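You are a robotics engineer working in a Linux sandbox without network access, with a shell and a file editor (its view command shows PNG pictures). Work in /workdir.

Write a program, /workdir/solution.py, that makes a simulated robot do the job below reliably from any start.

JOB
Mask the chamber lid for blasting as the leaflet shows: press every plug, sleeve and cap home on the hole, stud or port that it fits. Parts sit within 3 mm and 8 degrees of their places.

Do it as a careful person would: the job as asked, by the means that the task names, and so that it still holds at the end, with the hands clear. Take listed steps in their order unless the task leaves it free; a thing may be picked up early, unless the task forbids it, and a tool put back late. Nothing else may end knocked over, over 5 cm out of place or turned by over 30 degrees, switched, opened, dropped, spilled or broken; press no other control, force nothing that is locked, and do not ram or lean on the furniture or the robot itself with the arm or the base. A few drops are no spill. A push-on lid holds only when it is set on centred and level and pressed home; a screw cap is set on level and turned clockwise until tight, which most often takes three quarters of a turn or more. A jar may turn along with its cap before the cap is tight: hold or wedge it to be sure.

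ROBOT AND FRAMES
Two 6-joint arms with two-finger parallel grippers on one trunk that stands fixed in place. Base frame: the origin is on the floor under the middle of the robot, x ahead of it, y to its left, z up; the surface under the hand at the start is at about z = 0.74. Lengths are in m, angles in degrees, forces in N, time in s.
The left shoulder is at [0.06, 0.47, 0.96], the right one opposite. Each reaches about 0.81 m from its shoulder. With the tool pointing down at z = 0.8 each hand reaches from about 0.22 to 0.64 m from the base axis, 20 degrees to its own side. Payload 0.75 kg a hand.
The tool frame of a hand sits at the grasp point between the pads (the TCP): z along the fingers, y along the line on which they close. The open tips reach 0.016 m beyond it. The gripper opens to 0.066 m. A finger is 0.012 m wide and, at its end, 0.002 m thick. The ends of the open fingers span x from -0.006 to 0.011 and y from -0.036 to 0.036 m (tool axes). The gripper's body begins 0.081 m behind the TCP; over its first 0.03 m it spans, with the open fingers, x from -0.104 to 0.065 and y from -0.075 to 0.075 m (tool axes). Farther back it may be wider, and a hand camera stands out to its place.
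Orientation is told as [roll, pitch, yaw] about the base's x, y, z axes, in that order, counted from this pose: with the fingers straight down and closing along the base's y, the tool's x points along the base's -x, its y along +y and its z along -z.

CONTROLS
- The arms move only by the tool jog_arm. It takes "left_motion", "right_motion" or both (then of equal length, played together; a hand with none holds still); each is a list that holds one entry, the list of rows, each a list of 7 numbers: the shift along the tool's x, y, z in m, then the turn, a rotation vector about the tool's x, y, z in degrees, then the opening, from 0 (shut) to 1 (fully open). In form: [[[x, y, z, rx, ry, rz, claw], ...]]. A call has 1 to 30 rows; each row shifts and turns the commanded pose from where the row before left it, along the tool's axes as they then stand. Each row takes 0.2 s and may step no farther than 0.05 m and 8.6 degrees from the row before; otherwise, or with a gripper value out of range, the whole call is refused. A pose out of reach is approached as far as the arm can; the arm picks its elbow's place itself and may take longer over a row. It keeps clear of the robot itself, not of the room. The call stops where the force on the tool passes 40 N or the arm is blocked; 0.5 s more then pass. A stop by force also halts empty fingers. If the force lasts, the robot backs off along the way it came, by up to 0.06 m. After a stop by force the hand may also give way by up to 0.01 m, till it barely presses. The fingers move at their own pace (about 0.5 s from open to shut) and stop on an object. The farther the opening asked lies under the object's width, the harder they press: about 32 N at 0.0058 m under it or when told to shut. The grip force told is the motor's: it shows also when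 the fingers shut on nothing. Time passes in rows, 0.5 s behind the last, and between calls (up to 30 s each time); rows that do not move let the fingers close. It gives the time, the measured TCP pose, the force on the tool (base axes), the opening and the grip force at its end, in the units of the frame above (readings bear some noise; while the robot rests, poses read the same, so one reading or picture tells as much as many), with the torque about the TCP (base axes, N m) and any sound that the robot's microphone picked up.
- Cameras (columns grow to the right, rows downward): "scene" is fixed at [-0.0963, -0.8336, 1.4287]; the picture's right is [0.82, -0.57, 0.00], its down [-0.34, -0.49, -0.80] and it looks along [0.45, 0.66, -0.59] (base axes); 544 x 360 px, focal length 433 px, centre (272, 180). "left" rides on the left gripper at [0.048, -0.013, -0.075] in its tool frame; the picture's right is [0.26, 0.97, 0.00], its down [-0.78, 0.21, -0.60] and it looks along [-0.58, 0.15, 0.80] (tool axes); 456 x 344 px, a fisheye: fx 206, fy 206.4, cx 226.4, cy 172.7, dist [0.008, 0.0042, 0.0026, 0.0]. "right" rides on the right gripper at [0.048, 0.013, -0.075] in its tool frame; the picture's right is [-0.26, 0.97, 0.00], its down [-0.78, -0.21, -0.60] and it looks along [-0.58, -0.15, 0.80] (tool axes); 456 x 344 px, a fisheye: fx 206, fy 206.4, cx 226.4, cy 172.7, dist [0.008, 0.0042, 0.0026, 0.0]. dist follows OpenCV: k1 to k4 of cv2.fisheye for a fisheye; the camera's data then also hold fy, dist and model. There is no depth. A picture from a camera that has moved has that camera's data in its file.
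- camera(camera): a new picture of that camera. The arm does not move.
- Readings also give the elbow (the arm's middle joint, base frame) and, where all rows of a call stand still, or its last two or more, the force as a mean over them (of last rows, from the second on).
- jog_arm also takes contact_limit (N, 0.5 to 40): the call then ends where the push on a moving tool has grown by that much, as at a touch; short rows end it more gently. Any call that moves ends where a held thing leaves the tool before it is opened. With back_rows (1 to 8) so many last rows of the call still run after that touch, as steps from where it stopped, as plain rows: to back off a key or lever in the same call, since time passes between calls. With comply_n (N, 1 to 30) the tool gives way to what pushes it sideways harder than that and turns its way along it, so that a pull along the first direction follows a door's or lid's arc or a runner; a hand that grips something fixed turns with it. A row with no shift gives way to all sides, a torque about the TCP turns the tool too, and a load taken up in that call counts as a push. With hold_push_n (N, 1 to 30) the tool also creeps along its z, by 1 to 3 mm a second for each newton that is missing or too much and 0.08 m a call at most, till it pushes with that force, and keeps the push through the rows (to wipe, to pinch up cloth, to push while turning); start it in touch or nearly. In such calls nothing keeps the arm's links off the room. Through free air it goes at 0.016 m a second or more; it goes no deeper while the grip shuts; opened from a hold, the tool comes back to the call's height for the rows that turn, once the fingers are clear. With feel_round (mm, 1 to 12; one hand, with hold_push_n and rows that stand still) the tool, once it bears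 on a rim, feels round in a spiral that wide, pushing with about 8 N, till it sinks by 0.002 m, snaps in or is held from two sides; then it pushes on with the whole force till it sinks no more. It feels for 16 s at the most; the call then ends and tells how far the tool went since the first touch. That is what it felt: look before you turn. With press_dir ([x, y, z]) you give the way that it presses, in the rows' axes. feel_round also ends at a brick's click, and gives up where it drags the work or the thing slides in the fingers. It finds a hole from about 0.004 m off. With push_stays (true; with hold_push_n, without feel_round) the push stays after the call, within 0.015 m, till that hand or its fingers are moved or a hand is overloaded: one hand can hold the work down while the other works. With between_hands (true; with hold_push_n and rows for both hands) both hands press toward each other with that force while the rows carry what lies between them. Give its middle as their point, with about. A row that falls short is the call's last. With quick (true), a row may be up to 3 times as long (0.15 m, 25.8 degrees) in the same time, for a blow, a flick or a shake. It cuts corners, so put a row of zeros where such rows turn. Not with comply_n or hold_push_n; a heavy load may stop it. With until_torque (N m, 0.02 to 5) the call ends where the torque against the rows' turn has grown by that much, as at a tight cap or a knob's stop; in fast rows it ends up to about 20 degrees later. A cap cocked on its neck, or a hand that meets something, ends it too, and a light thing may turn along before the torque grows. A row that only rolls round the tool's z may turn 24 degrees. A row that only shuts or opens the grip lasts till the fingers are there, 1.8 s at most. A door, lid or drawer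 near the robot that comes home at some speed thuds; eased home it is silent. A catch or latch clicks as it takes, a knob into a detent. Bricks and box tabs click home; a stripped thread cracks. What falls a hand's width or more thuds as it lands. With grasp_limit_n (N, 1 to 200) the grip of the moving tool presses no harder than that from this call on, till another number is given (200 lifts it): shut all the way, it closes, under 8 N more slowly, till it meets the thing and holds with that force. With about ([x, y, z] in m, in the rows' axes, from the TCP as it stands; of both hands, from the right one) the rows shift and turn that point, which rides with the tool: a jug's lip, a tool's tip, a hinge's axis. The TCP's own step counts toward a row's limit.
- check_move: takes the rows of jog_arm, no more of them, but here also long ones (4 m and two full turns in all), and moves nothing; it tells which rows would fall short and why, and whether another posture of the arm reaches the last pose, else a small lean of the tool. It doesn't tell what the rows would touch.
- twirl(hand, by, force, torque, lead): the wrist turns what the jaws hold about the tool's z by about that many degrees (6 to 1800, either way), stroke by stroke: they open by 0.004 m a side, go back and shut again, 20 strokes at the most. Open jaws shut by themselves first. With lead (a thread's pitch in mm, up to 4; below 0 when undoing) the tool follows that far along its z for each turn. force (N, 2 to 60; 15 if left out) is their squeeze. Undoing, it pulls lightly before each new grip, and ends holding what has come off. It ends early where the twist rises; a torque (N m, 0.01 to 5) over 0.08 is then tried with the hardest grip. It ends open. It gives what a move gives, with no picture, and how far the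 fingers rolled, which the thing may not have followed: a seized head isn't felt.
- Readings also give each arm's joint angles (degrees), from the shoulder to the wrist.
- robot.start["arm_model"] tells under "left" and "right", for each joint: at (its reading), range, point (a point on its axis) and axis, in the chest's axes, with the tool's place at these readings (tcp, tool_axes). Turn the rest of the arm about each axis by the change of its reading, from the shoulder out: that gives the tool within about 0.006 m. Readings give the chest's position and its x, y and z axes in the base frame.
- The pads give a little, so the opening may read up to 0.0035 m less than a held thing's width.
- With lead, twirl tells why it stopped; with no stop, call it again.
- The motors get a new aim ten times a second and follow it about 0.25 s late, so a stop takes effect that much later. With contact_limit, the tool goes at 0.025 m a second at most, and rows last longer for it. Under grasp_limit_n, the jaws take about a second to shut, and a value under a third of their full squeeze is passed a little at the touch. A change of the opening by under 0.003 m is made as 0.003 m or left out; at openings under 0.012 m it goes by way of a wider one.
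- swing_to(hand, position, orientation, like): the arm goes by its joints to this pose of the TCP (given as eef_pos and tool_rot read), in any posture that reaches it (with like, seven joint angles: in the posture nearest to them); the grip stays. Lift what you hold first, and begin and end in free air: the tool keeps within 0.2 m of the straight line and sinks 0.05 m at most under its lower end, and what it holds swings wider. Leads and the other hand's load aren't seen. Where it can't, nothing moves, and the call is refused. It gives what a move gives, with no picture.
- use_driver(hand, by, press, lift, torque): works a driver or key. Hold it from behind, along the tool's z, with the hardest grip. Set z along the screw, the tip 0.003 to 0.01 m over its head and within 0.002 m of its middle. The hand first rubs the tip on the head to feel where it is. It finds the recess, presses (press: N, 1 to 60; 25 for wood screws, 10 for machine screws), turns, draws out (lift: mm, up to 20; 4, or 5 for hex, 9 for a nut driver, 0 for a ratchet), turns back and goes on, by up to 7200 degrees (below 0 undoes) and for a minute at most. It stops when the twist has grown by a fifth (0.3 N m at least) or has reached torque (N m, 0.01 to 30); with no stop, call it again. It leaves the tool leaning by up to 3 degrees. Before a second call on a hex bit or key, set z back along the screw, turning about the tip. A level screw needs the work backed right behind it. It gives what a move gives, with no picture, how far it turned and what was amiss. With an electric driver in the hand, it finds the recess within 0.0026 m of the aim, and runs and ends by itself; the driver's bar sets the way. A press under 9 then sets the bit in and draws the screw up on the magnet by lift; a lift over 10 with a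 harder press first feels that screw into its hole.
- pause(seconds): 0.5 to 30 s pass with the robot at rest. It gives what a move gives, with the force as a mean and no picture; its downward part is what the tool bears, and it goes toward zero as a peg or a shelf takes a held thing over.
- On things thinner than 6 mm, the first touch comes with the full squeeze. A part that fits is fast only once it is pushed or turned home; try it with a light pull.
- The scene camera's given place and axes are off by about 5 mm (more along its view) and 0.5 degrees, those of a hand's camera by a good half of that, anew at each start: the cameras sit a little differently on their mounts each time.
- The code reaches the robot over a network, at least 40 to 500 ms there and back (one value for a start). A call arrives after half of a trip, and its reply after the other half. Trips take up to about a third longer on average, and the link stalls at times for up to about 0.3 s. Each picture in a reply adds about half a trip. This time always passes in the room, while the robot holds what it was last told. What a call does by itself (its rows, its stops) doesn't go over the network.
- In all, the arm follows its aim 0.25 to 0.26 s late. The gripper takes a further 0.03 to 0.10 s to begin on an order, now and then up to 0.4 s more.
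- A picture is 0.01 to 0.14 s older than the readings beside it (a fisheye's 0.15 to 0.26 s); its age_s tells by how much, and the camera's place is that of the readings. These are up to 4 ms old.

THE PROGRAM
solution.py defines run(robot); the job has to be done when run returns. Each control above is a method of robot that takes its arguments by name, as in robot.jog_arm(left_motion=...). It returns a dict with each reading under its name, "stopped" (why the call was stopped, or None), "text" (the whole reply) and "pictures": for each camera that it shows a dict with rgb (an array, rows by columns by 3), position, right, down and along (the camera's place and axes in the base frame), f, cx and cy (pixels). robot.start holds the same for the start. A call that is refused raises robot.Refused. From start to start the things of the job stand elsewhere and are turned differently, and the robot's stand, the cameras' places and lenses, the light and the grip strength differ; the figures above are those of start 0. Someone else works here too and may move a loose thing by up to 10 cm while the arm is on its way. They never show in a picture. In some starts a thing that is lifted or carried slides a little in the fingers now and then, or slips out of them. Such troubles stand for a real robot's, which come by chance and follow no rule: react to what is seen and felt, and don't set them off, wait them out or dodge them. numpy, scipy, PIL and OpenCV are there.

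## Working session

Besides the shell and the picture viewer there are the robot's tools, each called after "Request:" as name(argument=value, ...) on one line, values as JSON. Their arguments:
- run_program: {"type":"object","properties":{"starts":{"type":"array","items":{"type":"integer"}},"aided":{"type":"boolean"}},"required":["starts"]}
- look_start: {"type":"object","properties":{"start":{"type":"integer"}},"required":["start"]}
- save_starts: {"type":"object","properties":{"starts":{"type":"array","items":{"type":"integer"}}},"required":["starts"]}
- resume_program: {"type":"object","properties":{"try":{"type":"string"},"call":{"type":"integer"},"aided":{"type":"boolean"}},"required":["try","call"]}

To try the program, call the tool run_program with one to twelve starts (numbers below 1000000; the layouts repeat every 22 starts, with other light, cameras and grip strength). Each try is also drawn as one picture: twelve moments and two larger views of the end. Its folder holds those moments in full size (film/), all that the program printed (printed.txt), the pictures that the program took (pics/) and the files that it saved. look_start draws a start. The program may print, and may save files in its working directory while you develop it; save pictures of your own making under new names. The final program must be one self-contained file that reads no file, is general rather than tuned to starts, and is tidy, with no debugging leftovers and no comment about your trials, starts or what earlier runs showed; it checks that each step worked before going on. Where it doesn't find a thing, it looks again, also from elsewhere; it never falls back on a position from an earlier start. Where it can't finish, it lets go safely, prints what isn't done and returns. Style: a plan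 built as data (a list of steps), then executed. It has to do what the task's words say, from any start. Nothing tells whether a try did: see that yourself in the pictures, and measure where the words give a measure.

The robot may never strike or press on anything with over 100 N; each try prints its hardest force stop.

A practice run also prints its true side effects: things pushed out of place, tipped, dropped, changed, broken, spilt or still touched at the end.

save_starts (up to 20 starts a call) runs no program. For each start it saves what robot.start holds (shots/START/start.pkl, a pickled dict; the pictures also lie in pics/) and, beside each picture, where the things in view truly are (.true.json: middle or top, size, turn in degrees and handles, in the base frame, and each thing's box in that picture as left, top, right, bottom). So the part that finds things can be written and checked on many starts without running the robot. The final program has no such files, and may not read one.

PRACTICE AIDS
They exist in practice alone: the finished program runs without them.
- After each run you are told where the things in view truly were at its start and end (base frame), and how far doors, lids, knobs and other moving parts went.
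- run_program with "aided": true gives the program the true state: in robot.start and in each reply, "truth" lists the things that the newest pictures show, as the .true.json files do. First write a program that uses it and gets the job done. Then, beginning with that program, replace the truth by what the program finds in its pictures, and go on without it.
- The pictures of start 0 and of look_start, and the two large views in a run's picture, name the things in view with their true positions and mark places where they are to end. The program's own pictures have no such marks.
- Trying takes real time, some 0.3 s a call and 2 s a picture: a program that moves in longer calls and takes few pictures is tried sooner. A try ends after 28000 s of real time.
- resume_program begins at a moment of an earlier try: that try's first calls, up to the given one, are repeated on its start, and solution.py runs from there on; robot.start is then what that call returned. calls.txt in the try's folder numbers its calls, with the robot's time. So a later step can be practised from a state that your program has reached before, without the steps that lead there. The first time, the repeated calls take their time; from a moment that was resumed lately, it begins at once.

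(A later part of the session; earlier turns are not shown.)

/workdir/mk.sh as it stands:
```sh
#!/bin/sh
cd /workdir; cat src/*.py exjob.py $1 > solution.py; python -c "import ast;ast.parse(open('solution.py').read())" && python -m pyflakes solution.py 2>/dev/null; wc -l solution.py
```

```bash
cd /workdir; cat src/70_hands.py src/80_job.py exjob.py
```

```text
# ---------------------------------------------------------------- handling the parts

PADS = frame(None, [PAD_MIDDLE, 0, 11 * MM])
EMPTY = 3 * MM
PRESS_FORCES = (8, 12, 16, 20, 24, 27, 30, 32, 33)


@dataclass
class Load:
    """A part in the hand. `held` is its frame in the tool's, `stance` the tool's frame over the spot it came from."""
    part: Part
    held: np.ndarray
    stance: np.ndarray

    @property
    def skin(self):
        (x, y, z), (dx, dy, dz) = self.part.kind.middle, self.part.kind.half
        return apply(self.held, skin(np.array([[z + s * dz, x - dx, x + dx, y - dy, y + dy] for s in (1, -1)])))


def fit_held(picture, kind, tool, held):
    """Fits a part between the pads, near `held` or else wherever it may have slid; gives its frame in the tool's."""
    pads, guess = tool @ PADS, tool @ held
    fits = [fit_part([picture], kind, guess, spread_about(guess, pads, (2, 6, 2), (1.5, 0.4, 1.5)))]
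    if fits[0][1] < 0.75:
        poses = pads @ spun(EY, np.arange(-60, 61, 10) * DEG) @ inverse(pads) @ guess
        for (_, centre), pose in sorted(zip(cover(picture, kind, poses, 10 * MM), poses), key=lambda item: -item[0][0])[:3]:
            middle = apply(pose, kind.middle)
            slid = picture.pose[:3, 3] + picture.ray(centre) * picture.range_to(middle) - middle
            pose = shifted(pose, slid - (slid @ tool[:3, 1]) * tool[:3, 1])
            pose, share = fit_part([picture], kind, pose, spread_about(pose, pads, (4, 8, 4), (4, 0.6, 4)))
            fits.append((pose, share - 0.05))
    pose, share = max(fits, key=lambda fit: fit[1])
    return inverse(tool) @ pose, share


class Hands(Lookout):
    """Picks parts up, puts them down and presses them home."""

    def travel(self, arm, tool, without=None):
        if not arm.go(arm.joints(tool), self.world.space(without), still=1):
            raise Trouble("the hand did not get there")

    def take(self, part, side, tool, opening):
        """Picks a part up. `tool` is the tool's frame for that as the part was last seen."""
        world, arm, pictures = self.world, self.use(side), []
        arm.claw = opening / FULL_OPENING
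        self.travel(arm, hover_over(tool, EZ))
        for height in (10 * MM, 0):
            pictures.append(arm.look())
            if height:
                world.read_lid(arm, pictures[0])
            change = self.refit(part, pictures)
            if np.linalg.norm(change[:3, :3] - np.eye(3)) > 0.35 or np.linalg.norm((change @ tool - tool)[:3, 3]) > 14 * MM:
                raise Trouble(f"a {part.kind.name} has moved")
            tool = change @ tool
            if height:
                part.distance = 0.0
                world.read_parts(pictures[0])
                part.distance = 0.2
                q = joints_for(side, tool)
                if not np.isfinite(q).all() or world.space(part).arm_gap(side, q[None], opening, SNUG)[0] < -4 * MM:
                    raise Trouble(f"there is no room at a {part.kind.name}")
            if not arm.slide(shifted(tool, height * EZ), still=1):
                raise Trouble(f"the hand did not get down to a {part.kind.name}")
        arm.settle(tool, PADS[:3, 3], np.eye(3) / MM)
        closed = arm.pose
        arm.set_jaws(0)
        if arm.opening < EMPTY:
            arm.set_jaws(opening)
            part.distance, part.hole = np.inf, None
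            raise Trouble(f"the jaws missed a {part.kind.name}")
        foot = np.r_[part.middle[:2], apply(part.pose, part.kind.points)[:, 2].min()]
        arm.load = Load(part, inverse(closed) @ part.pose, shifted(closed, -foot))
        world.parts = [other for other in world.parts if other is not part]
        part.hole = None
        arm.slide(hover_over(tool, EZ), still=1)
        self.check_hold(arm)
        return arm

    def check_hold(self, arm):
        if arm.opening < EMPTY:
            raise Trouble(f"a {arm.load.part.kind.name} slipped out")

    def measure_load(self, arm):
        """Finds how the part sits between the pads, if need be over free mat, where it shows best."""
        load = arm.load
        for attempt in range(3):
            self.check_hold(arm)
            picture = arm.look()
            held, share = fit_held(picture, load.part.kind, arm.pose, load.held)
            behind = picture.on_level(picture.project(apply(arm.pose @ held, load.part.kind.middle)), BENCH_Z)
            if share > 0.75 - 0.07 * attempt and (attempt or Space(self.world.things()).distance(behind) > 0.025):
                load.held = held
                return
            self.travel(arm, shifted(self.over_free_spot(arm, 3 * attempt), 0.05 * EZ))
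        raise Trouble(f"a {load.part.kind.name} does not show well in the hand")

    def over_free_spot(self, arm, whim=0.0):
        """A frame of the tool in which it stands over free mat as it stood when it took its load."""
        turned = spun(EZ, np.arange(0, 360, 10) * DEG) @ arm.load.stance
        tools = np.vstack([shifted(turned, place) for place in self.world.free_spots()])
        q = arm.joints(tools)
        good = np.flatnonzero(abs(arm.joints(shifted(tools, 0.05 * EZ)) - q).max(1) < 45 * DEG)
        if not len(good):
            raise Trouble("no free spot is within reach")
        q = q[good]
        gap = Space(self.world.things()).arm_gap(arm.side, q + arm.offsets, arm.opening + JAW_SLACK, ROOMY)
        costs = strain(q) + 6 * (1 - gap / ROOMY) ** 2 + 0.3 * np.linalg.norm(q - arm.q, axis=1)
        return tools[good[np.argmin(costs + whim * self.chance.random(len(q)))]]

    def put_down(self, arm, tool, sure=True):
        """Sets the load on the bench with the tool in this frame."""
        part = arm.load.part
        self.travel(arm, hover_over(tool, EZ))
        arm.slide(shifted(tool, 5 * MM * EZ))
        arm.slide(shifted(tool, (-0.5 if sure else 1.5) * MM * EZ), False, 1)
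        self.check_hold(arm)
        part.pose, part.distance = arm.pose @ arm.load.held, 0.3 if sure else np.inf
        part.pose[2, 3] -= apply(part.pose, part.kind.points)[:, 2].min() - BENCH_Z
        self.let_go(arm, EZ)
        self.world.parts.append(part)

    def put_aside(self, arm):
        """Lays the load on free mat, and looks how it has come to lie."""
        part = arm.load.part
        self.put_down(arm, self.over_free_spot(arm), sure=False)
        part.hollow = 0.0
        self.review(part.middle)

    def let_go(self, arm, up):
        arm.relax()
        arm.set_jaws(arm.opening + JAW_SLACK + 1 * MM)
        arm.load = None
        arm.slide(hover_over(arm.pose, up), still=1)

    def placing(self, arm, station):
        """The part's frame in which the hand, holding it as it does, brings it best to this station."""
        grip = Grips(inverse(arm.load.held)[None], np.array([arm.opening + 1.3 * MM]), np.zeros(1))
        costs, frames = station.holds(arm, self.world.space(), grip, 2 * MM)
        if not np.isfinite(costs[0]):
            raise Trouble(f"the {station.kind.name} sits awkwardly in the hand")
        return frames[0]

    def line_up(self, arm, station):
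        """Brings the load to just above a seat's mouth, by sight; gives the part's frame when it will be home."""
        world, load, kind = self.world, arm.load, station.kind
        home = self.placing(arm, station)
        on_lid = inverse(world.lid) @ home
        self.travel(arm, hover_over(home @ inverse(load.held), station.up))
        tip = kind.points[:, 2].min() * EZ
        for height in (8 * MM, 2 * MM):
            self.check_hold(arm)
            picture = arm.look()
            if kind is not SLEEVE:
                held, share = fit_held(picture, kind, arm.pose, load.held)
                if share > 0.6 and np.linalg.norm(apply(held, tip) - apply(load.held, tip)) > 2.5 * MM:
                    load.held = held
            picture.hide([apply(arm.pose @ load.held, piece) for piece in kind.pieces])
            lid = world.read_lid(arm, picture)
            home = (world.lid if lid is None else lid) @ on_lid
            tool = shifted(home @ inverse(load.held), (kind.entry + height) * station.up)
            if not arm.slide(tool, still=1):
                raise Trouble(f"the hand did not get down to the {station.seat.name}")
        arm.settle(tool, apply(load.held, tip), (np.eye(3) - 0.7 * np.outer(station.up, station.up)) / (0.5 * MM))
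        return home

    def enter(self, arm, home):
        """Lowers the load into or onto its seat as far as it goes easily; tells whether it found its way in."""
        load, up = arm.load, home[:3, 2]
        kind, tool = load.part.kind, home @ inverse(load.held)

        def depth():
            return kind.entry - (inverse(home) @ arm.pose @ load.held)[2, 3]

        snaps = arm.snaps
        arm.slide(shifted(tool, (kind.entry - 5 * MM) * up), False, 1)
        for force in (5, 8):
            if depth() < 2.5 * MM and arm.snaps == snaps:
                arm.push(apply(load.held, kind.hold * EZ), force * up)
        if arm.snaps > snaps:
            return True
        if depth() < 2.5 * MM:
            return False
        if depth() < kind.entry - 2 * MM:
            arm.slide(tool, False, 1)
        return True

    def press(self, arm, point, up, snaps):
        """Pushes ever harder till a snap is heard beyond this count of them."""
        for force in PRESS_FORCES:
            if arm.snaps > snaps or not arm.push(point, force * up):
                break
        return arm.snaps > snaps

    def insert(self, arm, station):
        """Presses the load home on its own seat, or stands it in a hole that is wider than its own."""
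        load, seat, kind = arm.load, station.seat, station.kind
        for _ in range(3):
            home = self.line_up(arm, station)
            snaps = arm.snaps
            if self.enter(arm, home):
                break
            arm.slide(hover_over(home @ inverse(load.held), station.up))
            self.travel(arm, shifted(self.over_free_spot(arm), 0.05 * EZ))
            self.measure_load(arm)
        else:
            raise Trouble(f"the {kind.name} does not go in at the {seat.name}")
        self.check_hold(arm)
        if seat.kind is kind:
            seat.filled = self.press(arm, apply(load.held, kind.hold * EZ), station.up, snaps)
        if not seat.filled:
            load.part.pose, load.part.hole = home, seat
            self.world.parts.append(load.part)
        self.let_go(arm, station.up)


# ---------------------------------------------------------------- the job

SKEWS = (0, -12, 12, -24, 24)
FAIR_ROUTE, POOR_ROUTE = 6.0, 14.0
TRIES_PER_SEAT = 14


class Job(Hands):
    """The steps of the plan."""

    def station_of(self, part):
        if part.hole:
            return Station(part.kind, part.pose, part.hole)
        return Station(part.kind, part.pose, skews=SKEWS if part.kind.half[0] < part.kind.half[2] else (0,))

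    def bench_stops(self, kind):
        """Stations on free mat where a part can be laid or stood for a new grip."""
        stops = []
        for place, (rank, rest) in itertools.product(self.world.free_spots(), enumerate(kind.rests)):
            if rank == 0 or rest == (0, 0):
                turns = (0,) if kind.round and rest == (0, 0) else range(0, 360, 30)
                stops += [Station(kind, kind.resting(rest, turn * DEG, place), cost=0.5 + rank) for turn in turns]
        return stops

    def best_route(self, seat):
        """The part that is easiest to bring to this seat, the hops for that, and their cost."""
        world, kind = self.world, seat.kind
        taken = [part.hole for part in world.parts]
        goal = Station(kind, world.lid @ seat.home, seat)
        stops = [Station(kind, world.lid @ hole.home, hole) for hole in world.seats
                 if kind is SMALL_PLUG and hole.kind is LARGE_PLUG and not hole.filled and hole not in taken]
        starts = {part: self.station_of(part) for part in world.parts if part.kind is kind}
        for more_stops in (list, lambda: self.bench_stops(kind)):
            stops += more_stops()
            options = [(part, *find_route(self.arms, world.space(part), start, goal, stops)) for part, start in starts.items()]
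            part, route, cost = min(options, key=lambda option: min(option[2], 99) + 2 * option[0].failures)
            if cost < FAIR_ROUTE:
                break
        return part, route, cost

    def fetch(self, part):
        """Moves a part that lies awkwardly to free mat."""
        cost, side, tool, opening = rough_grip(self.arms, self.world.space(part), part)
        if side is None:
            raise Trouble(f"a {part.kind.name} can't be got at")
        self.put_aside(self.take(part, side, tool, opening))

    def advance(self, seat):
        """Takes one part one hop nearer to this seat."""
        world, kind = self.world, seat.kind
        if not any(part.kind is kind for part in world.parts):
            self.search(kind)
        for part in world.parts:
            if part.kind is kind is SLEEVE and not part.hollow and abs(part.pose[2, 2]) < 0.5:
                self.check_ends(part)
        part, route, cost = self.best_route(seat)
        part.failures += 1
        if cost > POOR_ROUTE or part.failures % 3 == 0:
            return self.fetch(part)
        hop = route[0]
        arm = self.take(part, hop.side, hop.pose @ hop.grip, hop.width + JAW_SLACK)
        centred = inverse(hop.grip)
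        arm.load.held = shifted(centred, (apply(arm.load.held, kind.hold * EZ) - apply(centred, kind.hold * EZ)) * [1, 0, 1])
        self.measure_load(arm)
        if hop.target.seat:
            self.insert(arm, hop.target)
        else:
            self.put_down(arm, self.placing(arm, hop.target) @ inverse(arm.load.held))
        part.failures = 0

    def recover(self):
        """After a trouble: empties the hands and looks again wherever a part is in doubt."""
        world = self.world
        for arm in self.arms.values():
            if arm.load and arm.opening > EMPTY:
                self.put_aside(arm)
            elif arm.load:
                arm.load = None
                self.review(np.r_[arm.pose[:2, 3], BENCH_Z])
        for part in [part for part in world.parts if np.isinf(part.distance)][:1]:
            self.review(part.middle)

    def persist(self, action, done, tries):
        """Repeats an action till `done` says so, recovering from troubles on the way."""
        troubled = False
        for _ in range(tries):
            try:
                if troubled:
                    self.recover()
                troubled = False
                if done():
                    return
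                action()
            except Trouble:
                troubled = True

    def gather(self):
        """Brings out the parts that would be hard to get at once the lid is masked."""

    def mask(self, name):
        seat = next(seat for seat in self.world.seats if seat.name == name)
        self.persist(lambda: self.advance(seat), lambda: seat.filled, TRIES_PER_SEAT)

    def park(self):
        self.use(None) if False else [self.use(side) for side in SIDES]


PLAN = [("survey",), ("gather",), *(("mask", seat.name) for seat in lid_seats()), ("park",)]


def run(robot):
    job = Job(robot)
    for step, *details in PLAN:
        getattr(job, step)(*details)
    print("Not masked:", [seat.name for seat in job.world.seats if not seat.filled])

import pickle, time, traceback
SAID=[]; STATE={}
def say(*a): SAID.append(' '.join(str(x) for x in a))
def r1(x,s=MM): return np.round(np.asarray(x)/s,1).tolist()
class Rec:
    def __init__(s,robot):
        s.robot=robot; s.start=robot.start; s.Refused=robot.Refused; s.log=[]; s.last=robot.start; s.arms={}; s.tag=''
    def __getattr__(s,name):
        def call(**k):
            try: r=getattr(s.robot,name)(**k)
            except s.Refused as e: say('   REFUSED',name,str(e)[:150]); raise
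            if name=='camera':
                c=k['camera']; pic=dict(r['pictures'][c])
                s.log.append(dict(kind='cam',h=c,tag=s.tag,pic=pic,r={a:b for a,b in s.last.items() if a not in('pictures','truth','text','arm_model')},q={h:a.q.copy() for h,a in s.arms.items()},x=next(iter(s.arms.values())).calibration.x.copy() if s.arms else None))
            else:
                s.last=r; h=k.get('hand') or ('left' if 'left_motion' in k else 'right')
                s.log.append(dict(kind=name,h=h,tag=s.tag,k=k,aim=s.arms[h].aim.copy() if s.arms else None,r={a:b for a,b in r.items() if a not in('pictures','truth')}))
                if r['stopped']: say('   STOPPED',len(s.log),s.tag,r['stopped'])
                if 'out of reach' in r['text']: say('   REACH',len(s.log),s.tag,[l for l in r['text'].split('\n') if 'out of reach' in l][0][:140])
                for l in r['text'].split('\n'):
                    if 'heard' in l and l.strip()!='heard: snap': say('   HEARD',len(s.log),s.tag,l)
            return r
        return call
def wrap(owner,name,after=None,before=None,tag=True):
    f=owner[name] if isinstance(owner,dict) else getattr(owner,name)
    def g(*a,**k):
        rb=STATE['rb']; old=rb.tag
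        if tag: rb.tag=name
        pre=before(*a,**k) if before else None
        try: r=f(*a,**k)
        finally: rb.tag=old
        if after: after(r,pre,*a,**k)
        return r
    owner.__setitem__(name,g) if isinstance(owner,dict) else setattr(owner,name,g)
def N(): return len(STATE['rb'].log)
def lidxy(p): return r1(apply(inverse(STATE['job'].world.lid),p)[:2])
def snap(tag):
    w=STATE['job'].world; STATE.setdefault('worlds',[]).append(dict(n=N(),tag=tag,x=w.calibration.x.copy(),leaflet=w.leaflet,wall=w.wall,bars=list(w.bars),mat=w.mat,filled=[s.filled for s in w.seats],parts=[(p.kind.name,p.pose,p.distance) for p in w.parts]))
def hopdesc(h):
    T=h.pose@h.grip; return '%s b%d l%d w%d>%s'%(h.side[0],round(np.arctan2(-h.grip[0,2],-h.grip[2,2])/DEG),np.arccos(-T[2,2])/DEG,h.width/MM,'bench' if not h.target.seat else 'seat' if h.target.seat.kind is h.target.kind else 'hole')
def instrument():
    G=globals()
    def trouble(s,m): Exception.__init__(s,m); say('  !! TROUBLE',N(),STATE['rb'].tag,m)
    Trouble.__init__=trouble
    def init(r,pre,job,robot): STATE['job']=job; robot.arms=job.arms
    wrap(Lookout,'__init__',init)
    wrap(Job,'survey',lambda r,p,j:(snap('survey'),say('survey',N(),[sum(p.kind is k for p in j.world.parts) for k in KINDS],len(j.world.bars),len(j.world.wall),len(j.world.mat))))
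    wrap(Job,'mask',lambda r,p,j,n:None,lambda j,n:say('==',n,N(),'t',STATE['rb'].last['clock']))
    wrap(Job,'best_route',lambda r,p,j,s:(snap('route'),say(' route',N(),lidxy(r[0].middle),'%.1f'%r[2],[hopdesc(h) for h in r[1]],'%.0fs'%(time.process_time()-p))),lambda j,s:time.process_time())
    wrap(Job,'fetch',None,lambda j,p:(snap('fetch'),say(' fetch',N(),p.kind.colour,lidxy(p.middle))))
    wrap(G,'rough_grip',lambda r,p,*a:say('  rough %.1f'%r[0],r[1],r[2] is not None and 'lean %d slope %d open %d'%(np.arccos(-r[2][2,2])/DEG,np.arcsin(r[2][2,1])/DEG,r[3]/MM)))
    wrap(G,'fit_part',lambda r,p,*a,**k:STATE.setdefault('shares',[]).append(round(float(r[1]),2)),tag=False)
    wrap(Job,'refit',lambda r,p,j,part,pics:say('  refit',N(),max(STATE['shares'][-2:]),r1(part.middle-p),round(rotvec(r[:3,:3])[2]/DEG)),lambda j,part,pics:part.middle,tag=False)
    wrap(Job,'take',lambda r,p,*a:say('  took',N(),r1(r.opening)))
    def fh(r,p,pic,kind,tool,held):
        tip=kind.points[:,2].min()*EZ; STATE['rb'].log[-1]['held']=(kind.name,held,r[0]); say('  held',N(),'%.2f'%r[1],'tip',r1(apply(r[0],tip)-apply(held,tip)),'turn',r1(np.cross(held[:3,2],r[0][:3,2]),DEG))
    wrap(G,'fit_held',fh,tag=False)
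    wrap(G,'bore_darkness',lambda r,p,*a:r is not None and say('  bore',N(),round(r,2)),tag=False)
    def st(arm):
        home=STATE['home']; k=arm.load.part.kind; tip=k.points[:,2].min()*EZ; E=inverse(home)@arm.pose@arm.load.held
        return '%s tilt %.0f F %s'%(r1(apply(E,tip)-tip),angle_between(E[:3,2],EZ)/DEG,np.round(np.array(arm.reply[arm.side+'_ft_force'])@home[:3,:3]).astype(int).tolist())
    def lined(r,p,j,arm,station):
        STATE['home']=r; say('  lined',N(),st(arm),'lean %d'%(np.arccos(-arm.pose[2,2])/DEG),'lid',r1(r[:3,3]-station.pose[:3,3]))
    wrap(Job,'line_up',lined)
    wrap(Job,'enter',lambda r,p,j,arm,home:say('  enter',N(),r,st(arm)))
    wrap(Job,'press',lambda r,p,j,arm,*a:say('  press',N(),'SNAP' if r else 'NO SNAP',st(arm) if arm.load else ''))
    for n in('put_down','put_aside','review','search','check_ends','recover','gather'): wrap(Job,n,None,lambda *a,n=n,**k:say('  '+n,N()))
    for n in('measure_load','let_go','insert'): wrap(Job,n)
    if 'more' in G: more()
real_run=run
def run(robot):
    rb=STATE['rb']=Rec(robot); np.set_printoptions(linewidth=200,suppress=True); instrument()
    try: real_run(rb)
    except BaseException: say(traceback.format_exc()); raise
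    finally:
        if 'job' in STATE: say('END',N(),'t',rb.last['clock'],'cpu %.0f'%time.process_time(),'unfilled',[s.name for s in STATE['job'].world.seats if not s.filled]); snap('end')
        pickle.dump(rb.log,open('log.pkl','wb')); pickle.dump(STATE.get('worlds'),open('worlds.pkl','wb')); open('say.txt','w').write('\n'.join(SAID)+'\n')
```

```bash
cd /workdir; ./mk.sh; cat dev.py
```

```text
1940 solution.py
import glob,pickle,sys,json,time
for _f in sorted(glob.glob('/workdir/src/*.py')): exec(compile(open(_f).read(),_f,'exec'))
from tools import *
np.set_printoptions(linewidth=200,suppress=True)
def load(run): return pickle.load(open(run+'/log.pkl','rb'))
def cams(run): return [l for l in load(run) if l['kind']=='cam']
def tread(h,r): return frame(Rotation.from_euler('xyz',r[h+'_tool_rot'],degrees=True).as_matrix(),r[h+"_eef_pos"])@TOOL_DOWN
def dots(p,uv,s=2,im=None,col=(0,0,255),r=1):
    if im is None: im=cv2.resize(p.rgb[...,::-1],None,fx=s,fy=s,interpolation=cv2.INTER_CUBIC)
    for u in uv:
        if abs(u).max()<2000: cv2.circle(im,(int((u[0]*s+(s-1)/2)*16),int((u[1]*s+(s-1)/2)*16)),int(16*r),col,-1,cv2.LINE_AA,4)
    return im
def pic_of(l,x=None):
    p=Picture(l['pic']); cal=Calibration(np.eye(4)); cal.x=l['x'] if x is None else x
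    if l['h']!='scene': p.tool=cal.tool(l['h'],l['q'][l['h']]); p.pose=p.tool@cal.mount(l["h"]); p.hide(apply(p.tool,finger_skins(l["r"][l["h"]+"_opening"])))
    return p
def crop(p,P,half=45,s=4,uv=None):
    u=p.project(np.array(P)[None])[0]; M=np.array([[s,0,s*(half-u[0])],[0,s,s*(half-u[1])]],float)
    im=cv2.warpAffine(p.rgb[...,::-1],M,(2*half*s,2*half*s),flags=cv2.INTER_CUBIC)
    for k,W in enumerate(uv or []):
        for w in W: cv2.circle(im,tuple(int(v*16) for v in M@[w[0],w[1],1]),16,[(0,0,255),(0,255,255),(255,0,255)][k],-1,cv2.LINE_AA,4)
    return im
def rect(p,T,xs,ys,s=10,grid=5):
    """picture resampled on plane z=0 of T; xs, ys ranges in mm; columns=x, rows=y"""
    X,Y=np.meshgrid(np.arange(xs[0],xs[1],1/s),np.arange(ys[0],ys[1],1/s)); P=apply(T,np.stack([X,Y,0*X],-1)*MM)
    uv=p.project(P).astype(np.float32); im=cv2.remap(p.rgb[...,::-1],uv[...,0],uv[...,1],cv2.INTER_CUBIC); return im
def ruled(im,xs,ys,s=10,grid=5):
    im=im.copy(); o=im.copy()
    for v in range(-300,300,grid):
        if xs[0]<=v<xs[1]: u=int((v-xs[0])*s); cv2.line(o,(u,0),(u,9999),(0,200,0) if v else (0,0,255)); cv2.putText(im,str(v),(u+1,10),0,.35,(0,0,255));cv2.putText(o,str(v),(u+1,10),0,.35,(0,0,255))
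        if ys[0]<=v<ys[1]: u=int((v-ys[0])*s); cv2.line(o,(0,u),(9999,u),(0,200,0) if v else (0,0,255)); cv2.putText(im,str(v),(0,u-1),0,.35,(0,0,255));cv2.putText(o,str(v),(0,u-1),0,.35,(0,0,255))
    return cv2.addWeighted(im,.55,o,.45,0)
NAME={'small masking plug':SMALL_PLUG,'large masking plug':LARGE_PLUG,'stud sleeve':SLEEVE,'slot plug':SLOT_PLUG,'wide port cap':WIDE_CAP,'narrow port cap':NARROW_CAP}
def truth_of(s):
    out=[]
    for f in glob.glob(f'/workdir/shots/*/pics/000_*.true.json'):
        if int(f.split('/')[3])%22==s%22:
            for t in json.load(open(f))['things']:
                if t['name'] in NAME and not any(o['name']==t['name'] and np.linalg.norm(np.subtract(o['centre'],t['centre']))<.008 for o in out): out.append(t)
    return out
def world_of(run):
    d=pickle.load(open(run+'/world.pkl','rb')); w=World(np.eye(4),d['leaflet']); w.calibration.x=d['x']; w.wall,w.bars=d['wall'],d['bars']
    w.parts=[Part(next(k for k in KINDS if k.name==n),P,ds) for n,P,ds in d['parts']]; return w
def topview(w,pics,s=1000):
    X,Y=np.meshgrid(np.arange(.82,.18,-1/s),w.lid[1,3]+np.arange(.58,-.58,-1/s),indexing='ij'); G=np.stack([X,Y,0*X+.748],-1); tot=0; ws=1e-9; F=Space(w.fixtures())
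    for p in pics:
        uv=p.project(G); wt=p.shows(uv)/p.range_to(G)**8*(1-.999*cv2.resize(F.blocks(p.pose[:3,3],G[::4,::4]).astype(np.float32),G.shape[1::-1])); tot=tot+wt[...,None]*p.sample(p.sharp,uv); ws=ws+wt
    im=np.ascontiguousarray((tot/ws[...,None]).astype(np.uint8)[...,::-1]); px=lambda P:np.c_[(Y[0,0]-P[:,1])*s,(X[0,0]-P[:,0])*s].astype(np.int32)
    for T,h,c in w.fixtures():
        B=apply(T,np.array(list(itertools.product((1,-1),repeat=3)))*h); cv2.polylines(im,[cv2.convexHull(px(B))],True,(255,0,255),1)
    for p in w.parts:
        for pc in p.kind.pieces: cv2.polylines(im,[cv2.convexHull(px(apply(p.pose,pc)))],True,(0,0,0) if p.kind.colour in('white','yellow') else (255,255,255),1)
    return im
```

Request:
run_program(starts=[20,17,13])

```text
start 20: the program ran to its end; ended at 4824 s after 2224 calls; force stops 0; side effects: none; picture: runs/024_start20/film.png
truly, at the start (base frame, m): small masking plug middle [0.503, 0.39, 0.747], turned -66.0 degrees; small masking plug middle [0.389, 0.381, 0.747], turned 112.0 degrees; small masking plug middle [0.428, 0.05, 0.747], turned 174.0 degrees; small masking plug middle [0.444, 0.007, 0.747], turned 13.0 degrees; large masking plug middle [0.367, -0.37, 0.749], turned -125.0 degrees; large masking plug middle [0.346, -0.21, 0.749], turned -112.0 degrees; stud sleeve middle [0.638, 0.406, 0.747], turned -115.0 degrees; stud sleeve middle [0.517, 0.258, 0.747], turned 96.0 degrees; slot plug middle [0.361, -0.11, 0.749], turned 153.0 degrees; wide port cap middle [0.638, 0.224, 0.747], turned 147.0 degrees; wide port cap middle [0.507, -0.334, 0.747], turned 178.0 degrees; narrow port cap middle [0.529, 0.319, 0.747], turned -98.0 degrees; narrow port cap middle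 [0.378, -0.266, 0.747], turned -17.0 degrees
truly, at the end (base frame, m): small masking plug middle [0.599, -0.094, 0.78], turned -88.0 degrees; small masking plug middle [0.599, 0.114, 0.78], turned 109.0 degrees; small masking plug middle [0.491, 0.114, 0.78], turned -116.0 degrees; large masking plug middle [0.498, 0.011, 0.781], turned -147.0 degrees; large masking plug middle [0.487, -0.439, 0.755], turned 118.0 degrees; large masking plug middle [0.448, -0.042, 0.749], turned -50.0 degrees; stud sleeve middle [0.537, -0.046, 0.789], turned 95.0 degrees; stud sleeve middle [0.537, 0.066, 0.789], turned -171.0 degrees; slot plug middle [0.537, 0.01, 0.792], turned 89.0 degrees; wide port cap middle [0.583, -0.026, 0.806], turned 135.0 degrees; wide port cap middle [0.583, 0.046, 0.806], turned 124.0 degrees; narrow port cap middle [0.551, 0.121, 0.811], turned -131.0 degrees; narrow port cap middle [0.551, -0.101, 0.811], turned -142.0 degrees; filament middle [0.49, 0.699, 0.756], turned -90.0 degrees
Not masked: ['front right corner hole', 'middle front hole', 'left front hole', 'right front hole']

start 17: the program ran to its end; ended at 2611 s after 1075 calls; force stops 1, the hardest at 40 N; side effects: none; picture: runs/024_start17/film.png
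truly, at the start (base frame, m): small masking plug middle [0.425, 0.285, 0.747], turned 112.0 degrees; small masking plug middle [0.368, 0.303, 0.747], turned 97.0 degrees; small masking plug middle [0.341, 0.036, 0.747], turned 121.0 degrees; small masking plug middle [0.308, 0.215, 0.747], turned 132.0 degrees; large masking plug middle [0.281, -0.213, 0.749], turned -23.0 degrees; large masking plug middle [0.509, -0.355, 0.749], turned -11.0 degrees; large masking plug middle [0.402, -0.383, 0.749], turned 22.0 degrees; stud sleeve middle [0.558, 0.202, 0.747], turned 110.0 degrees; stud sleeve middle [0.298, -0.129, 0.747], turned -174.0 degrees; slot plug middle [0.309, -0.035, 0.749], turned -37.0 degrees; wide port cap middle [0.505, 0.117, 0.747], turned -5.0 degrees; wide port cap middle [0.289, -0.477, 0.747], turned 120.0 degrees; narrow port cap middle [0.401, 0.136, 0.747], turned 70.0 degrees; narrow port cap middle [0.436, -0.295, 0.747], turned -92.0 degrees; leaflet middle [0.66, -0.334, 0.873], turned -90.0 degrees
truly, at the end (base frame, m): small masking plug middle [0.391, -0.194, 0.78], turned 111.0 degrees; small masking plug middle [0.499, 0.014, 0.78], turned 90.0 degrees; small masking plug middle [0.391, 0.014, 0.78], turned 91.0 degrees; large masking plug middle [0.397, -0.09, 0.78], turned 159.0 degrees; large masking plug middle [0.397, -0.142, 0.78], turned 159.0 degrees; large masking plug middle [0.397, -0.038, 0.78], turned -170.0 degrees; stud sleeve middle [0.437, -0.146, 0.789], turned -146.0 degrees; stud sleeve middle [0.437, -0.034, 0.789], turned -173.0 degrees; slot plug middle [0.437, -0.09, 0.792], turned 90.0 degrees; wide port cap middle [0.483, -0.126, 0.806], turned -137.0 degrees; wide port cap middle [0.483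, -0.054, 0.806], turned 60.0 degrees; narrow port cap middle [0.451, 0.021, 0.811], turned -140.0 degrees; narrow port cap middle [0.451, -0.201, 0.811], turned 39.0 degrees; pole rod middle [0.475, 0.637, 0.782], turned -90.0 degrees; pole rod middle [0.475, 0.689, 0.782], turned -90.0 degrees; pole rod middle [0.475, 0.741, 0.782], turned -90.0 degrees
Not masked: []

start 13: the program ran to its end; ended at 2582 s after 1321 calls; force stops 0; side effects: mk slot0 on the floor; picture: runs/024_start13/film.png
truly, at the start (base frame, m): small masking plug middle [0.363, 0.265, 0.747], turned 151.0 degrees; small masking plug middle [0.291, 0.032, 0.747], turned -160.0 degrees; small masking plug middle [0.567, 0.306, 0.747], turned 122.0 degrees; large masking plug middle [0.464, -0.133, 0.749], turned -45.0 degrees; large masking plug middle [0.405, -0.153, 0.749], turned -1.0 degrees; large masking plug middle [0.307, -0.085, 0.749], turned -10.0 degrees; stud sleeve middle [0.248, 0.091, 0.747], turned 147.0 degrees; stud sleeve middle [0.324, 0.456, 0.747], turned -119.0 degrees; slot plug middle [0.383, -0.198, 0.749], turned 1.0 degrees; wide port cap middle [0.258, 0.152, 0.747], turned 150.0 degrees; wide port cap middle [0.236, -0.023, 0.747], turned -116.0 degrees; narrow port cap middle [0.478, 0.294, 0.747], turned -53.0 degrees; narrow port cap middle [0.423, -0.264, 0.747], turned -106.0 degrees; leaflet middle [0.61, -0.206, 0.873], turned -90.0 degrees
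truly, at the end (base frame, m): small masking plug middle [0.341, 0.164, 0.78], turned -124.0 degrees; small masking plug middle [0.449, -0.044, 0.78], turned -78.0 degrees; small masking plug middle [0.449, 0.164, 0.78], turned 75.0 degrees; small masking plug middle [0.341, -0.044, 0.78], turned 56.0 degrees; large masking plug middle [0.347, 0.112, 0.78], turned -167.0 degrees; large masking plug middle [0.347, 0.06, 0.78], turned -141.0 degrees; large masking plug middle [0.347, 0.008, 0.78], turned 166.0 degrees; stud sleeve middle [0.387, 0.004, 0.789], turned 136.0 degrees; stud sleeve middle [0.387, 0.116, 0.789], turned -173.0 degrees; slot plug middle [0.141, -2.176, 0.009], turned 8.0 degrees; wide port cap middle [0.433, 0.096, 0.806], turned 51.0 degrees; wide port cap middle [0.433, 0.024, 0.806], turned -17.0 degrees; narrow port cap middle [0.401, 0.171, 0.811], turned -24.0 degrees; narrow port cap middle [0.401, -0.051, 0.811], turned 153.0 degrees; filament middle [0.34, 0.749, 0.756], turned -90.0 degrees; pole rod middle [0.425, 0.787, 0.782], turned -90.0 degrees
Not masked: ['slot']
```

```bash
cd /workdir; cat runs/024_start17/say.txt | cut -c1-150 | head -230
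```

```text
survey 65 [4, 3, 2, 1, 2, 2] 2 1 2082
  gather 65
== rear left corner hole 65 t 177.9
 route 65 [-104.0, 125.9] 4.3 ['l b-60 l35 w12>seat'] 1s
  refit 67 0.96 [-0.0, 0.6, 0.0] 1
  refit 69 0.95 [0.1, 0.2, 0.5] 0
  took 72 10.5
  held 73 0.98 tip [0.1, 0.0, 1.1] turn [-0.1, 0.9, 0.2]
  held 76 0.98 tip [-1.0, 0.3, 2.0] turn [0.3, -0.7, -0.5]
  held 78 0.88 tip [-1.6, 0.6, 2.9] turn [-0.1, -2.6, 0.2]
  lined 82 [0.1, 0.1, 13.2] tilt 1 F [0, 1, -1] lean 58 lid [-0.0, 0.0, -0.3]
  enter 85 False [1.1, 1.4, 11.2] tilt 0 F [-2, -1, 8]
  held 88 1.00 tip [1.4, -0.4, -2.5] turn [0.4, 3.1, -0.7]
  held 90 1.00 tip [-0.6, 0.2, 1.5] turn [0.0, 0.1, -0.1]
  held 92 0.93 tip [-1.2, 0.5, 2.4] turn [-0.3, -2.2, 0.5]
  lined 95 [-0.2, 0.6, 12.8] tilt 0 F [1, 2, -2] lean 59 lid [-0.1, -0.1, -0.1]
  enter 98 False [1.6, -0.3, 8.9] tilt 0 F [1, 2, 6]
  held 101 1.00 tip [0.2, -0.2, -0.9] turn [-0.0, -1.8, 0.0]
  held 103 0.95 tip [-0.2, 0.1, 0.9] turn [-0.0, 1.3, 0.0]
  held 105 0.95 tip [-0.9, 0.5, 2.2] turn [-0.4, 0.0, 0.7]
  lined 106 [0.1, -0.2, 12.3] tilt 0 F [-2, -3, 2] lean 57 lid [-0.0, 0.1, 0.1]
  enter 108 True [1.8, 0.2, 5.9] tilt 1 F [-3, -2, 4]
  press 111 SNAP [0.6, -0.2, 0.2] tilt 1 F [-1, -1, 15]
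== rear right corner hole 114 t 307.1
 route 114 [-19.7, 375.1] 6.3 ['l b-60 l35 w12>hole', 'r b0 l0 w12>seat'] 1s
  refit 117 1.0 [0.6, 0.4, 0.4] -1
  refit 119 0.96 [-0.1, -0.0, 0.0] 0
  took 122 10.9
  held 123 1.00 tip [-0.7, -0.1, 1.3] turn [0.2, 0.1, -0.4]
  held 125 0.88 tip [-1.4, 0.6, 2.6] turn [-0.3, -2.0, 0.5]
  held 127 0.86 tip [0.5, 0.3, -0.4] turn [-0.2, -1.0, 0.3]
  lined 132 [0.6, 0.3, 13.7] tilt 1 F [1, -1, -1] lean 58 lid [-0.4, -0.1, -0.1]
  enter 134 True [0.9, 0.5, 0.6] tilt 0 F [-4, 3, 4]
 route 137 [-48.4, -0.0] 2.0 ['r b0 l0 w12>seat'] 1s
  refit 141 0.93 [-1.3, 1.0, -0.8] 0
  refit 143 0.88 [0.1, 0.2, 0.1] 3
  took 146 10.5
  held 147 1.00 tip [-1.0, 0.3, -0.6] turn [-1.1, -1.9, 0.0]
  held 149 1.00 tip [-0.6, 0.1, -0.5] turn [-0.7, -0.9, 0.0]
  held 151 1.00 tip [-0.7, 0.0, 0.1] turn [-0.2, -2.0, 0.0]
  held 153 0.96 tip [-0.4, 0.2, 0.2] turn [-0.5, -1.0, 0.0]
  lined 156 [0.3, -0.1, 12.7] tilt 0 F [1, 0, -1] lean 1 lid [0.6, -0.0, -0.1]
  enter 158 True [0.8, -0.4, 4.8] tilt 0 F [3, 2, 8]
  press 163 SNAP [1.0, -0.0, -1.2] tilt 0 F [-2, -5, 18]
== front left corner hole 166 t 423.4
 route 166 [-135.0, 305.5] 4.4 ['l b60 l35 w12>seat'] 1s
  refit 169 0.9 [-1.0, -1.2, 0.1] 0
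  refit 171 0.86 [0.1, 0.1, -0.2] 0
  took 174 10.5
  held 175 0.88 tip [1.6, 0.5, 2.6] turn [-0.3, 6.9, -0.6]
  held 177 0.80 tip [0.3, -1.0, 0.9] turn [1.1, 2.3, 2.0]
  held 179 0.96 tip [0.7, 0.4, 0.3] turn [-0.3, 1.4, -0.3]
  held 181 0.88 tip [0.7, 0.5, 0.4] turn [-0.4, 1.2, -0.6]
  lined 187 [0.1, 0.1, 13.8] tilt 1 F [1, 3, -1] lean 58 lid [-0.2, 0.2, -0.0]
  enter 189 True [-0.6, -1.3, 5.3] tilt 1 F [4, 5, 6]
  press 192 SNAP [-0.3, -1.0, 0.5] tilt 1 F [-5, -3, 11]
== front right corner hole 195 t 488.7
 route 195 [-76.0, 393.0] 6.1 ['l b-60 l35 w12>seat'] 1s
  refit 198 0.9 [0.3, -1.0, -0.2] 0
  refit 200 0.88 [-0.9, 0.3, 1.7] 0
  took 208 10.9
  held 209 0.97 tip [-0.2, -0.3, 1.9] turn [0.6, -1.3, -1.0]
  held 212 0.92 tip [-1.3, 0.5, 2.2] turn [-0.2, -2.3, 0.2]
  held 214 0.95 tip [-0.2, 0.2, 0.7] turn [-0.1, 0.9, 0.1]
  lined 221 [1.0, -0.6, 14.5] tilt 1 F [3, 1, -2] lean 56 lid [-0.6, 0.2, 0.2]
  enter 224 True [2.7, -0.6, 6.8] tilt 1 F [3, 0, 4]
  press 227 SNAP [1.2, -0.6, 0.3] tilt 1 F [3, 1, 14]
== middle front hole 230 t 564.0
 route 230 [-41.3, -292.6] 3.8 ['r b-65 l29 w16>seat'] 1s
  refit 233 0.99 [-0.3, -0.7, 0.9] 1
  refit 235 0.94 [-0.1, -0.0, -0.8] 0
  took 238 14.6
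  held 239 1.00 tip [-0.8, -0.1, 2.8] turn [-0.1, 1.4, 0.2]
  !! TROUBLE 239 line_up the large plug sits awkwardly in the hand
  recover 239
  put_aside 239
  put_down 239
  review 245
 route 247 [-165.6, -123.2] 3.8 ['r b-60 l34 w16>seat'] 0s
  refit 249 0.98 [1.3, -1.3, 0.8] 0
  refit 251 0.99 [-0.0, 0.1, 0.1] 0
  took 254 14.6
  held 255 1.00 tip [-0.4, -0.2, 1.2] turn [0.1, 0.0, -0.2]
  held 257 0.82 tip [-0.2, 0.1, 1.3] turn [-0.3, 1.7, 0.4]
  held 259 0.81 tip [-0.2, -0.1, 1.2] turn [-0.2, 2.2, 0.3]
  lined 263 [0.4, -0.5, 12.8] tilt 1 F [1, -1, 0] lean 59 lid [-0.2, 0.1, 0.3]
  enter 266 True [1.1, -0.2, 6.0] tilt 1 F [-1, -6, 7]
  press 270 SNAP [1.0, -0.4, -0.2] tilt 1 F [2, 5, 15]
== left front hole 273 t 659.5
 route 273 [31.3, -350.8] 3.8 ['r b-50 l45 w16>seat'] 0s
  refit 276 0.84 [0.1, 0.6, -1.0] 0
  refit 278 0.9 [-0.0, -0.7, -1.3] 0
  took 282 14.6
  held 283 0.71 tip [-0.5, -0.3, 1.4] turn [-0.1, -0.9, 0.1]
  held 285 0.80 tip [-0.9, -0.3, 2.1] turn [-0.1, -1.4, 0.1]
  held 288 0.73 tip [-0.6, -0.6, 2.7] turn [0.5, 0.8, -0.6]
  held 290 0.78 tip [-0.5, -0.3, 2.4] turn [-0.3, 0.3, 0.4]
  lined 295 [0.6, -0.1, 12.7] tilt 1 F [1, 1, -1] lean 49 lid [-0.1, 0.3, -0.1]
  enter 298 False [1.2, 0.0, 9.7] tilt 0 F [-2, -2, 9]
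  held 302 0.98 tip [1.2, 0.5, -3.6] turn [-0.5, 0.6, 0.6]
  held 305 0.82 tip [-0.8, -0.1, 1.6] turn [0.1, -1.5, -0.1]
  held 307 0.78 tip [-1.1, -0.3, 1.5] turn [0.4, -3.1, -0.5]
  lined 309 [0.2, -0.1, 13.3] tilt 0 F [-1, 0, -1] lean 49 lid [0.1, 0.3, 0.0]
  enter 312 True [1.2, -0.3, 7.9] tilt 1 F [-7, -6, 11]
  press 317 SNAP [0.2, -1.2, -0.6] tilt 0 F [3, 2, 18]
== right front hole 320 t 760.1
 route 320 [64.8, -265.4] 8.0 ['r b95 l1 w16>bench', 'r b-50 l45 w16>seat'] 1s
  refit 323 1.0 [-0.5, 0.8, 1.1] 1
  refit 325 0.97 [0.0, -0.0, -0.1] 0
  took 328 16.7
  held 329 1.00 tip [-0.6, -0.5, 2.1] turn [0.0, 1.4, -0.3]
  put_down 329
 route 335 [29.7, -350.1] 3.8 ['r b-50 l45 w16>seat'] 0s
  refit 338 0.85 [-2.7, 0.1, -0.3] 0
  refit 340 0.9 [-0.1, 0.5, -1.3] 0
  took 344 14.6
  held 345 0.86 tip [-0.8, -0.6, 1.8] turn [0.4, 0.2, -0.5]
  held 348 0.82 tip [-0.6, -0.1, 1.1] turn [-0.1, 0.3, 0.1]
  held 350 0.79 tip [-1.1, -0.6, 4.9] turn [-0.1, 3.5, 0.2]
  lined 352 [0.2, -0.3, 12.8] tilt 0 F [1, 1, -1] lean 53 lid [-0.2, -0.1, 0.1]
  enter 355 False [0.6, -0.4, 8.9] tilt 0 F [0, 0, 8]
  held 358 0.91 tip [0.9, 0.7, -4.4] turn [-0.2, -3.5, 0.2]
  held 360 0.74 tip [-0.6, -0.2, 1.6] turn [0.2, 0.3, -0.2]
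  held 362 0.75 tip [-1.0, -0.5, 4.2] turn [0.0, 2.8, -0.0]
  lined 364 [0.4, -0.1, 13.8] tilt 0 F [0, 1, 0] lean 53 lid [0.1, -0.0, 0.2]
  enter 367 False [0.6, 0.0, 8.7] tilt 0 F [0, -1, 6]
  held 370 0.98 tip [1.1, 0.7, -4.4] turn [-0.3, -2.5, 0.4]
  held 372 0.79 tip [-0.4, -0.1, 0.4] turn [0.4, -0.2, -0.4]
  held 374 0.75 tip [-0.7, -0.2, 1.4] turn [0.2, -0.5, -0.2]
  lined 380 [-0.1, -0.3, 12.3] tilt 0 F [0, 1, -1] lean 50 lid [0.0, -0.1, 0.2]
  enter 382 True [1.7, -0.9, 5.5] tilt 1 F [-1, -4, 7]
  press 386 SNAP [1.7, -1.0, -0.8] tilt 0 F [1, 4, 15]
== left stud 389 t 922.1
  check_ends 389
  refit 391 1.0 [0.7, 1.3, 1.6] 1
  bore 391 0.01
  refit 393 0.88 [-3.8, -1.1, 1.0] 0
  bore 393 0.28
  check_ends 393
  refit 396 0.99 [1.1, 0.7, -0.0] 0
  bore 396 0.0
  refit 399 1.0 [-1.7, 2.6, -0.0] 0
  bore 399 0.32
 route 399 [-149.5, -41.1] 3.8 ['r b-65 l25 w14>seat'] 1s
  refit 402 0.99 [2.9, 1.0, -0.3] -1
  refit 404 0.85 [-0.2, 0.0, -2.1] 0
  took 407 13.0
  held 408 0.93 tip [-0.3, -0.3, 1.4] turn [0.0, -0.4, -0.0]
  lined 416 [0.3, -0.1, 24.8] tilt 0 F [1, 0, 0] lean 64 lid [0.0, 0.0, 0.0]
  enter 420 True [-1.0, -0.4, 1.1] tilt 0 F [-9, -6, 6]
  press 424 SNAP [-1.2, -0.3, -0.2] tilt 1 F [-3, 0, 17]
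== right stud 427 t 1014.2
 route 427 [112.4, 293.9] 7.1 ['l b-90 l0 w14>bench', 'r b-60 l29 w14>seat'] 2s
  refit 430 1.0 [1.2, -1.6, -0.7] 0
  refit 432 1.0 [0.3, -0.3, -0.9] 0
  took 435 13.0
  held 436 0.93 tip [-0.1, 0.1, -1.0] turn [-0.0, 4.0, 0.1]
  put_down 436
 route 442 [-170.7, 139.1] 4.0 ['r b-60 l29 w14>seat'] 0s
  refit 445 1.0 [-3.0, -3.6, 2.5] 1
  refit 447 0.99 [-0.1, -0.1, -0.2] 0
  took 453 13.0
  held 454 0.98 tip [-1.0, 0.3, 1.2] turn [-0.4, -2.5, 0.6]
  lined 465 [0.6, 0.2, 24.5] tilt 1 F [1, 1, -2] lean 57 lid [0.4, -0.3, -0.3]
  enter 468 False [0.5, -0.1, 20.2] tilt 0 F [-1, 1, 7]
  held 471 0.98 tip [0.4, -0.2, -0.9] turn [0.6, 2.6, -0.9]
  lined 476 [0.4, -0.2, 24.0] tilt 0 F [0, 0, 0] lean 60 lid [0.1, -0.1, -0.0]
  enter 479 False [1.0, 2.1, 22.2] tilt 1 F [0, 0, 8]
  held 482 0.98 tip [0.3, 0.1, -0.5] turn [0.1, 0.5, -0.2]
  lined 488 [0.2, 0.5, 24.7] tilt 0 F [0, 2, -1] lean 60 lid [0.1, 0.0, -0.1]
  enter 491 False [0.2, -0.5, 20.3] tilt 0 F [-1, 0, 8]
  held 494 0.93 tip [-0.0, -0.1, -0.3] turn [-0.1, 0.6, 0.2]
  !! TROUBLE 494 insert the sleeve does not go in at the right stud
  recover 494
  put_aside 494
  put_down 494
  review 500
  check_ends 502
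  refit 505 1.0 [0.4, 2.4, -0.5] 1
  bore 505 0.28
 route 505 [-170.8, 145.3] 3.6 ['r b-45 l44 w14>seat'] 0s
  refit 508 0.98 [-0.4, -3.6, 0.3] -1
  refit 510 0.93 [-0.2, 0.3, -1.2] -1
  took 513 13.0
  held 514 0.96 tip [-0.4, -0.1, 0.4] turn [-0.1, -0.2, 0.1]
  lined 523 [-0.0, 0.4, 23.8] tilt 0 F [2, 2, 0] lean 44 lid [0.2, 0.0, 0.0]
  enter 526 True [-0.7, -0.4, 1.0] tilt 0 F [-5, -4, 5]
  press 529 SNAP [-0.9, -0.0, -0.1] tilt 0 F [-3, 0, 14]
== slot 532 t 1263.5
 route 532 [-137.0, 54.2] 5.7 ['r b60 l45 w25>seat'] 0s
  refit 534 0.69 [1.3, 0.2, -2.5] 2
  !! TROUBLE 536 take a slot plug is not as it was seen
  recover 536
  review 536
  search 538
  !! TROUBLE 578 search no loose slot plug is to be seen
  recover 578
  search 578
 route 586 [-131.1, 61.0] 3.0 ['r b45 l15 w25>seat'] 0s
  refit 588 0.92 [0.5, 0.6, -3.3] 0
  refit 590 0.93 [-0.0, -0.1, 0.4] 0
  took 595 24.8
  held 596 0.78 tip [-0.0, -2.1, -4.0] turn [5.4, 11.4, 5.4]
  held 598 0.35 tip [3.4, -0.1, 2.9] turn [0.1, 6.1, 0.1]
  held 600 0.85 tip [0.4, -0.0, -5.8] turn [-0.1, 11.0, -0.1]
  !! TROUBLE 600 line_up the slot plug sits awkwardly in the hand
  recover 600
  put_aside 600
  put_down 600
  review 606
  search 608
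  !! TROUBLE 648 search no loose slot plug is to be seen
  recover 648
  search 648
  !! TROUBLE 691 search no loose slot plug is to be seen
  recover 691
  search 691
 route 720 [-145.7, 81.7] 2.8 ['r b30 l28 w25>seat'] 0s
  refit 723 0.97 [0.4, -1.8, -2.8] 0
  refit 725 0.72 [-0.4, -0.2, 0.8] 1
  took 734 24.8
  held 735 0.65 tip [-1.8, -1.6, -3.0] turn [4.7, -7.2, 2.7]
  held 737 0.70 tip [-0.5, -0.2, -4.1] turn [0.4, -1.9, 0.3]
  held 740 0.63 tip [-0.3, -0.0, 1.3] turn [-0.0, 0.0, -0.0]
  held 742 0.72 tip [-1.0, 0.2, -0.4] turn [-0.5, -7.7, -0.4]
  lined 749 [-0.8, -0.9, 11.9] tilt 0 F [0, 0, 3] lean 31 lid [-0.1, 0.4, -0.1]
  enter 752 False [-2.3, -1.0, 11.7] tilt 1 F [2, 0, 8]
  held 755 0.83 tip [-0.0, 0.1, 0.9] turn [-0.8, -0.7, -0.5]
  held 757 0.91 tip [-0.5, -0.4, 0.2] turn [0.6, -0.9, 0.4]
  held 759 0.71 tip [-0.3, 0.2, 0.0] turn [-0.5, -0.1, -0.3]
```

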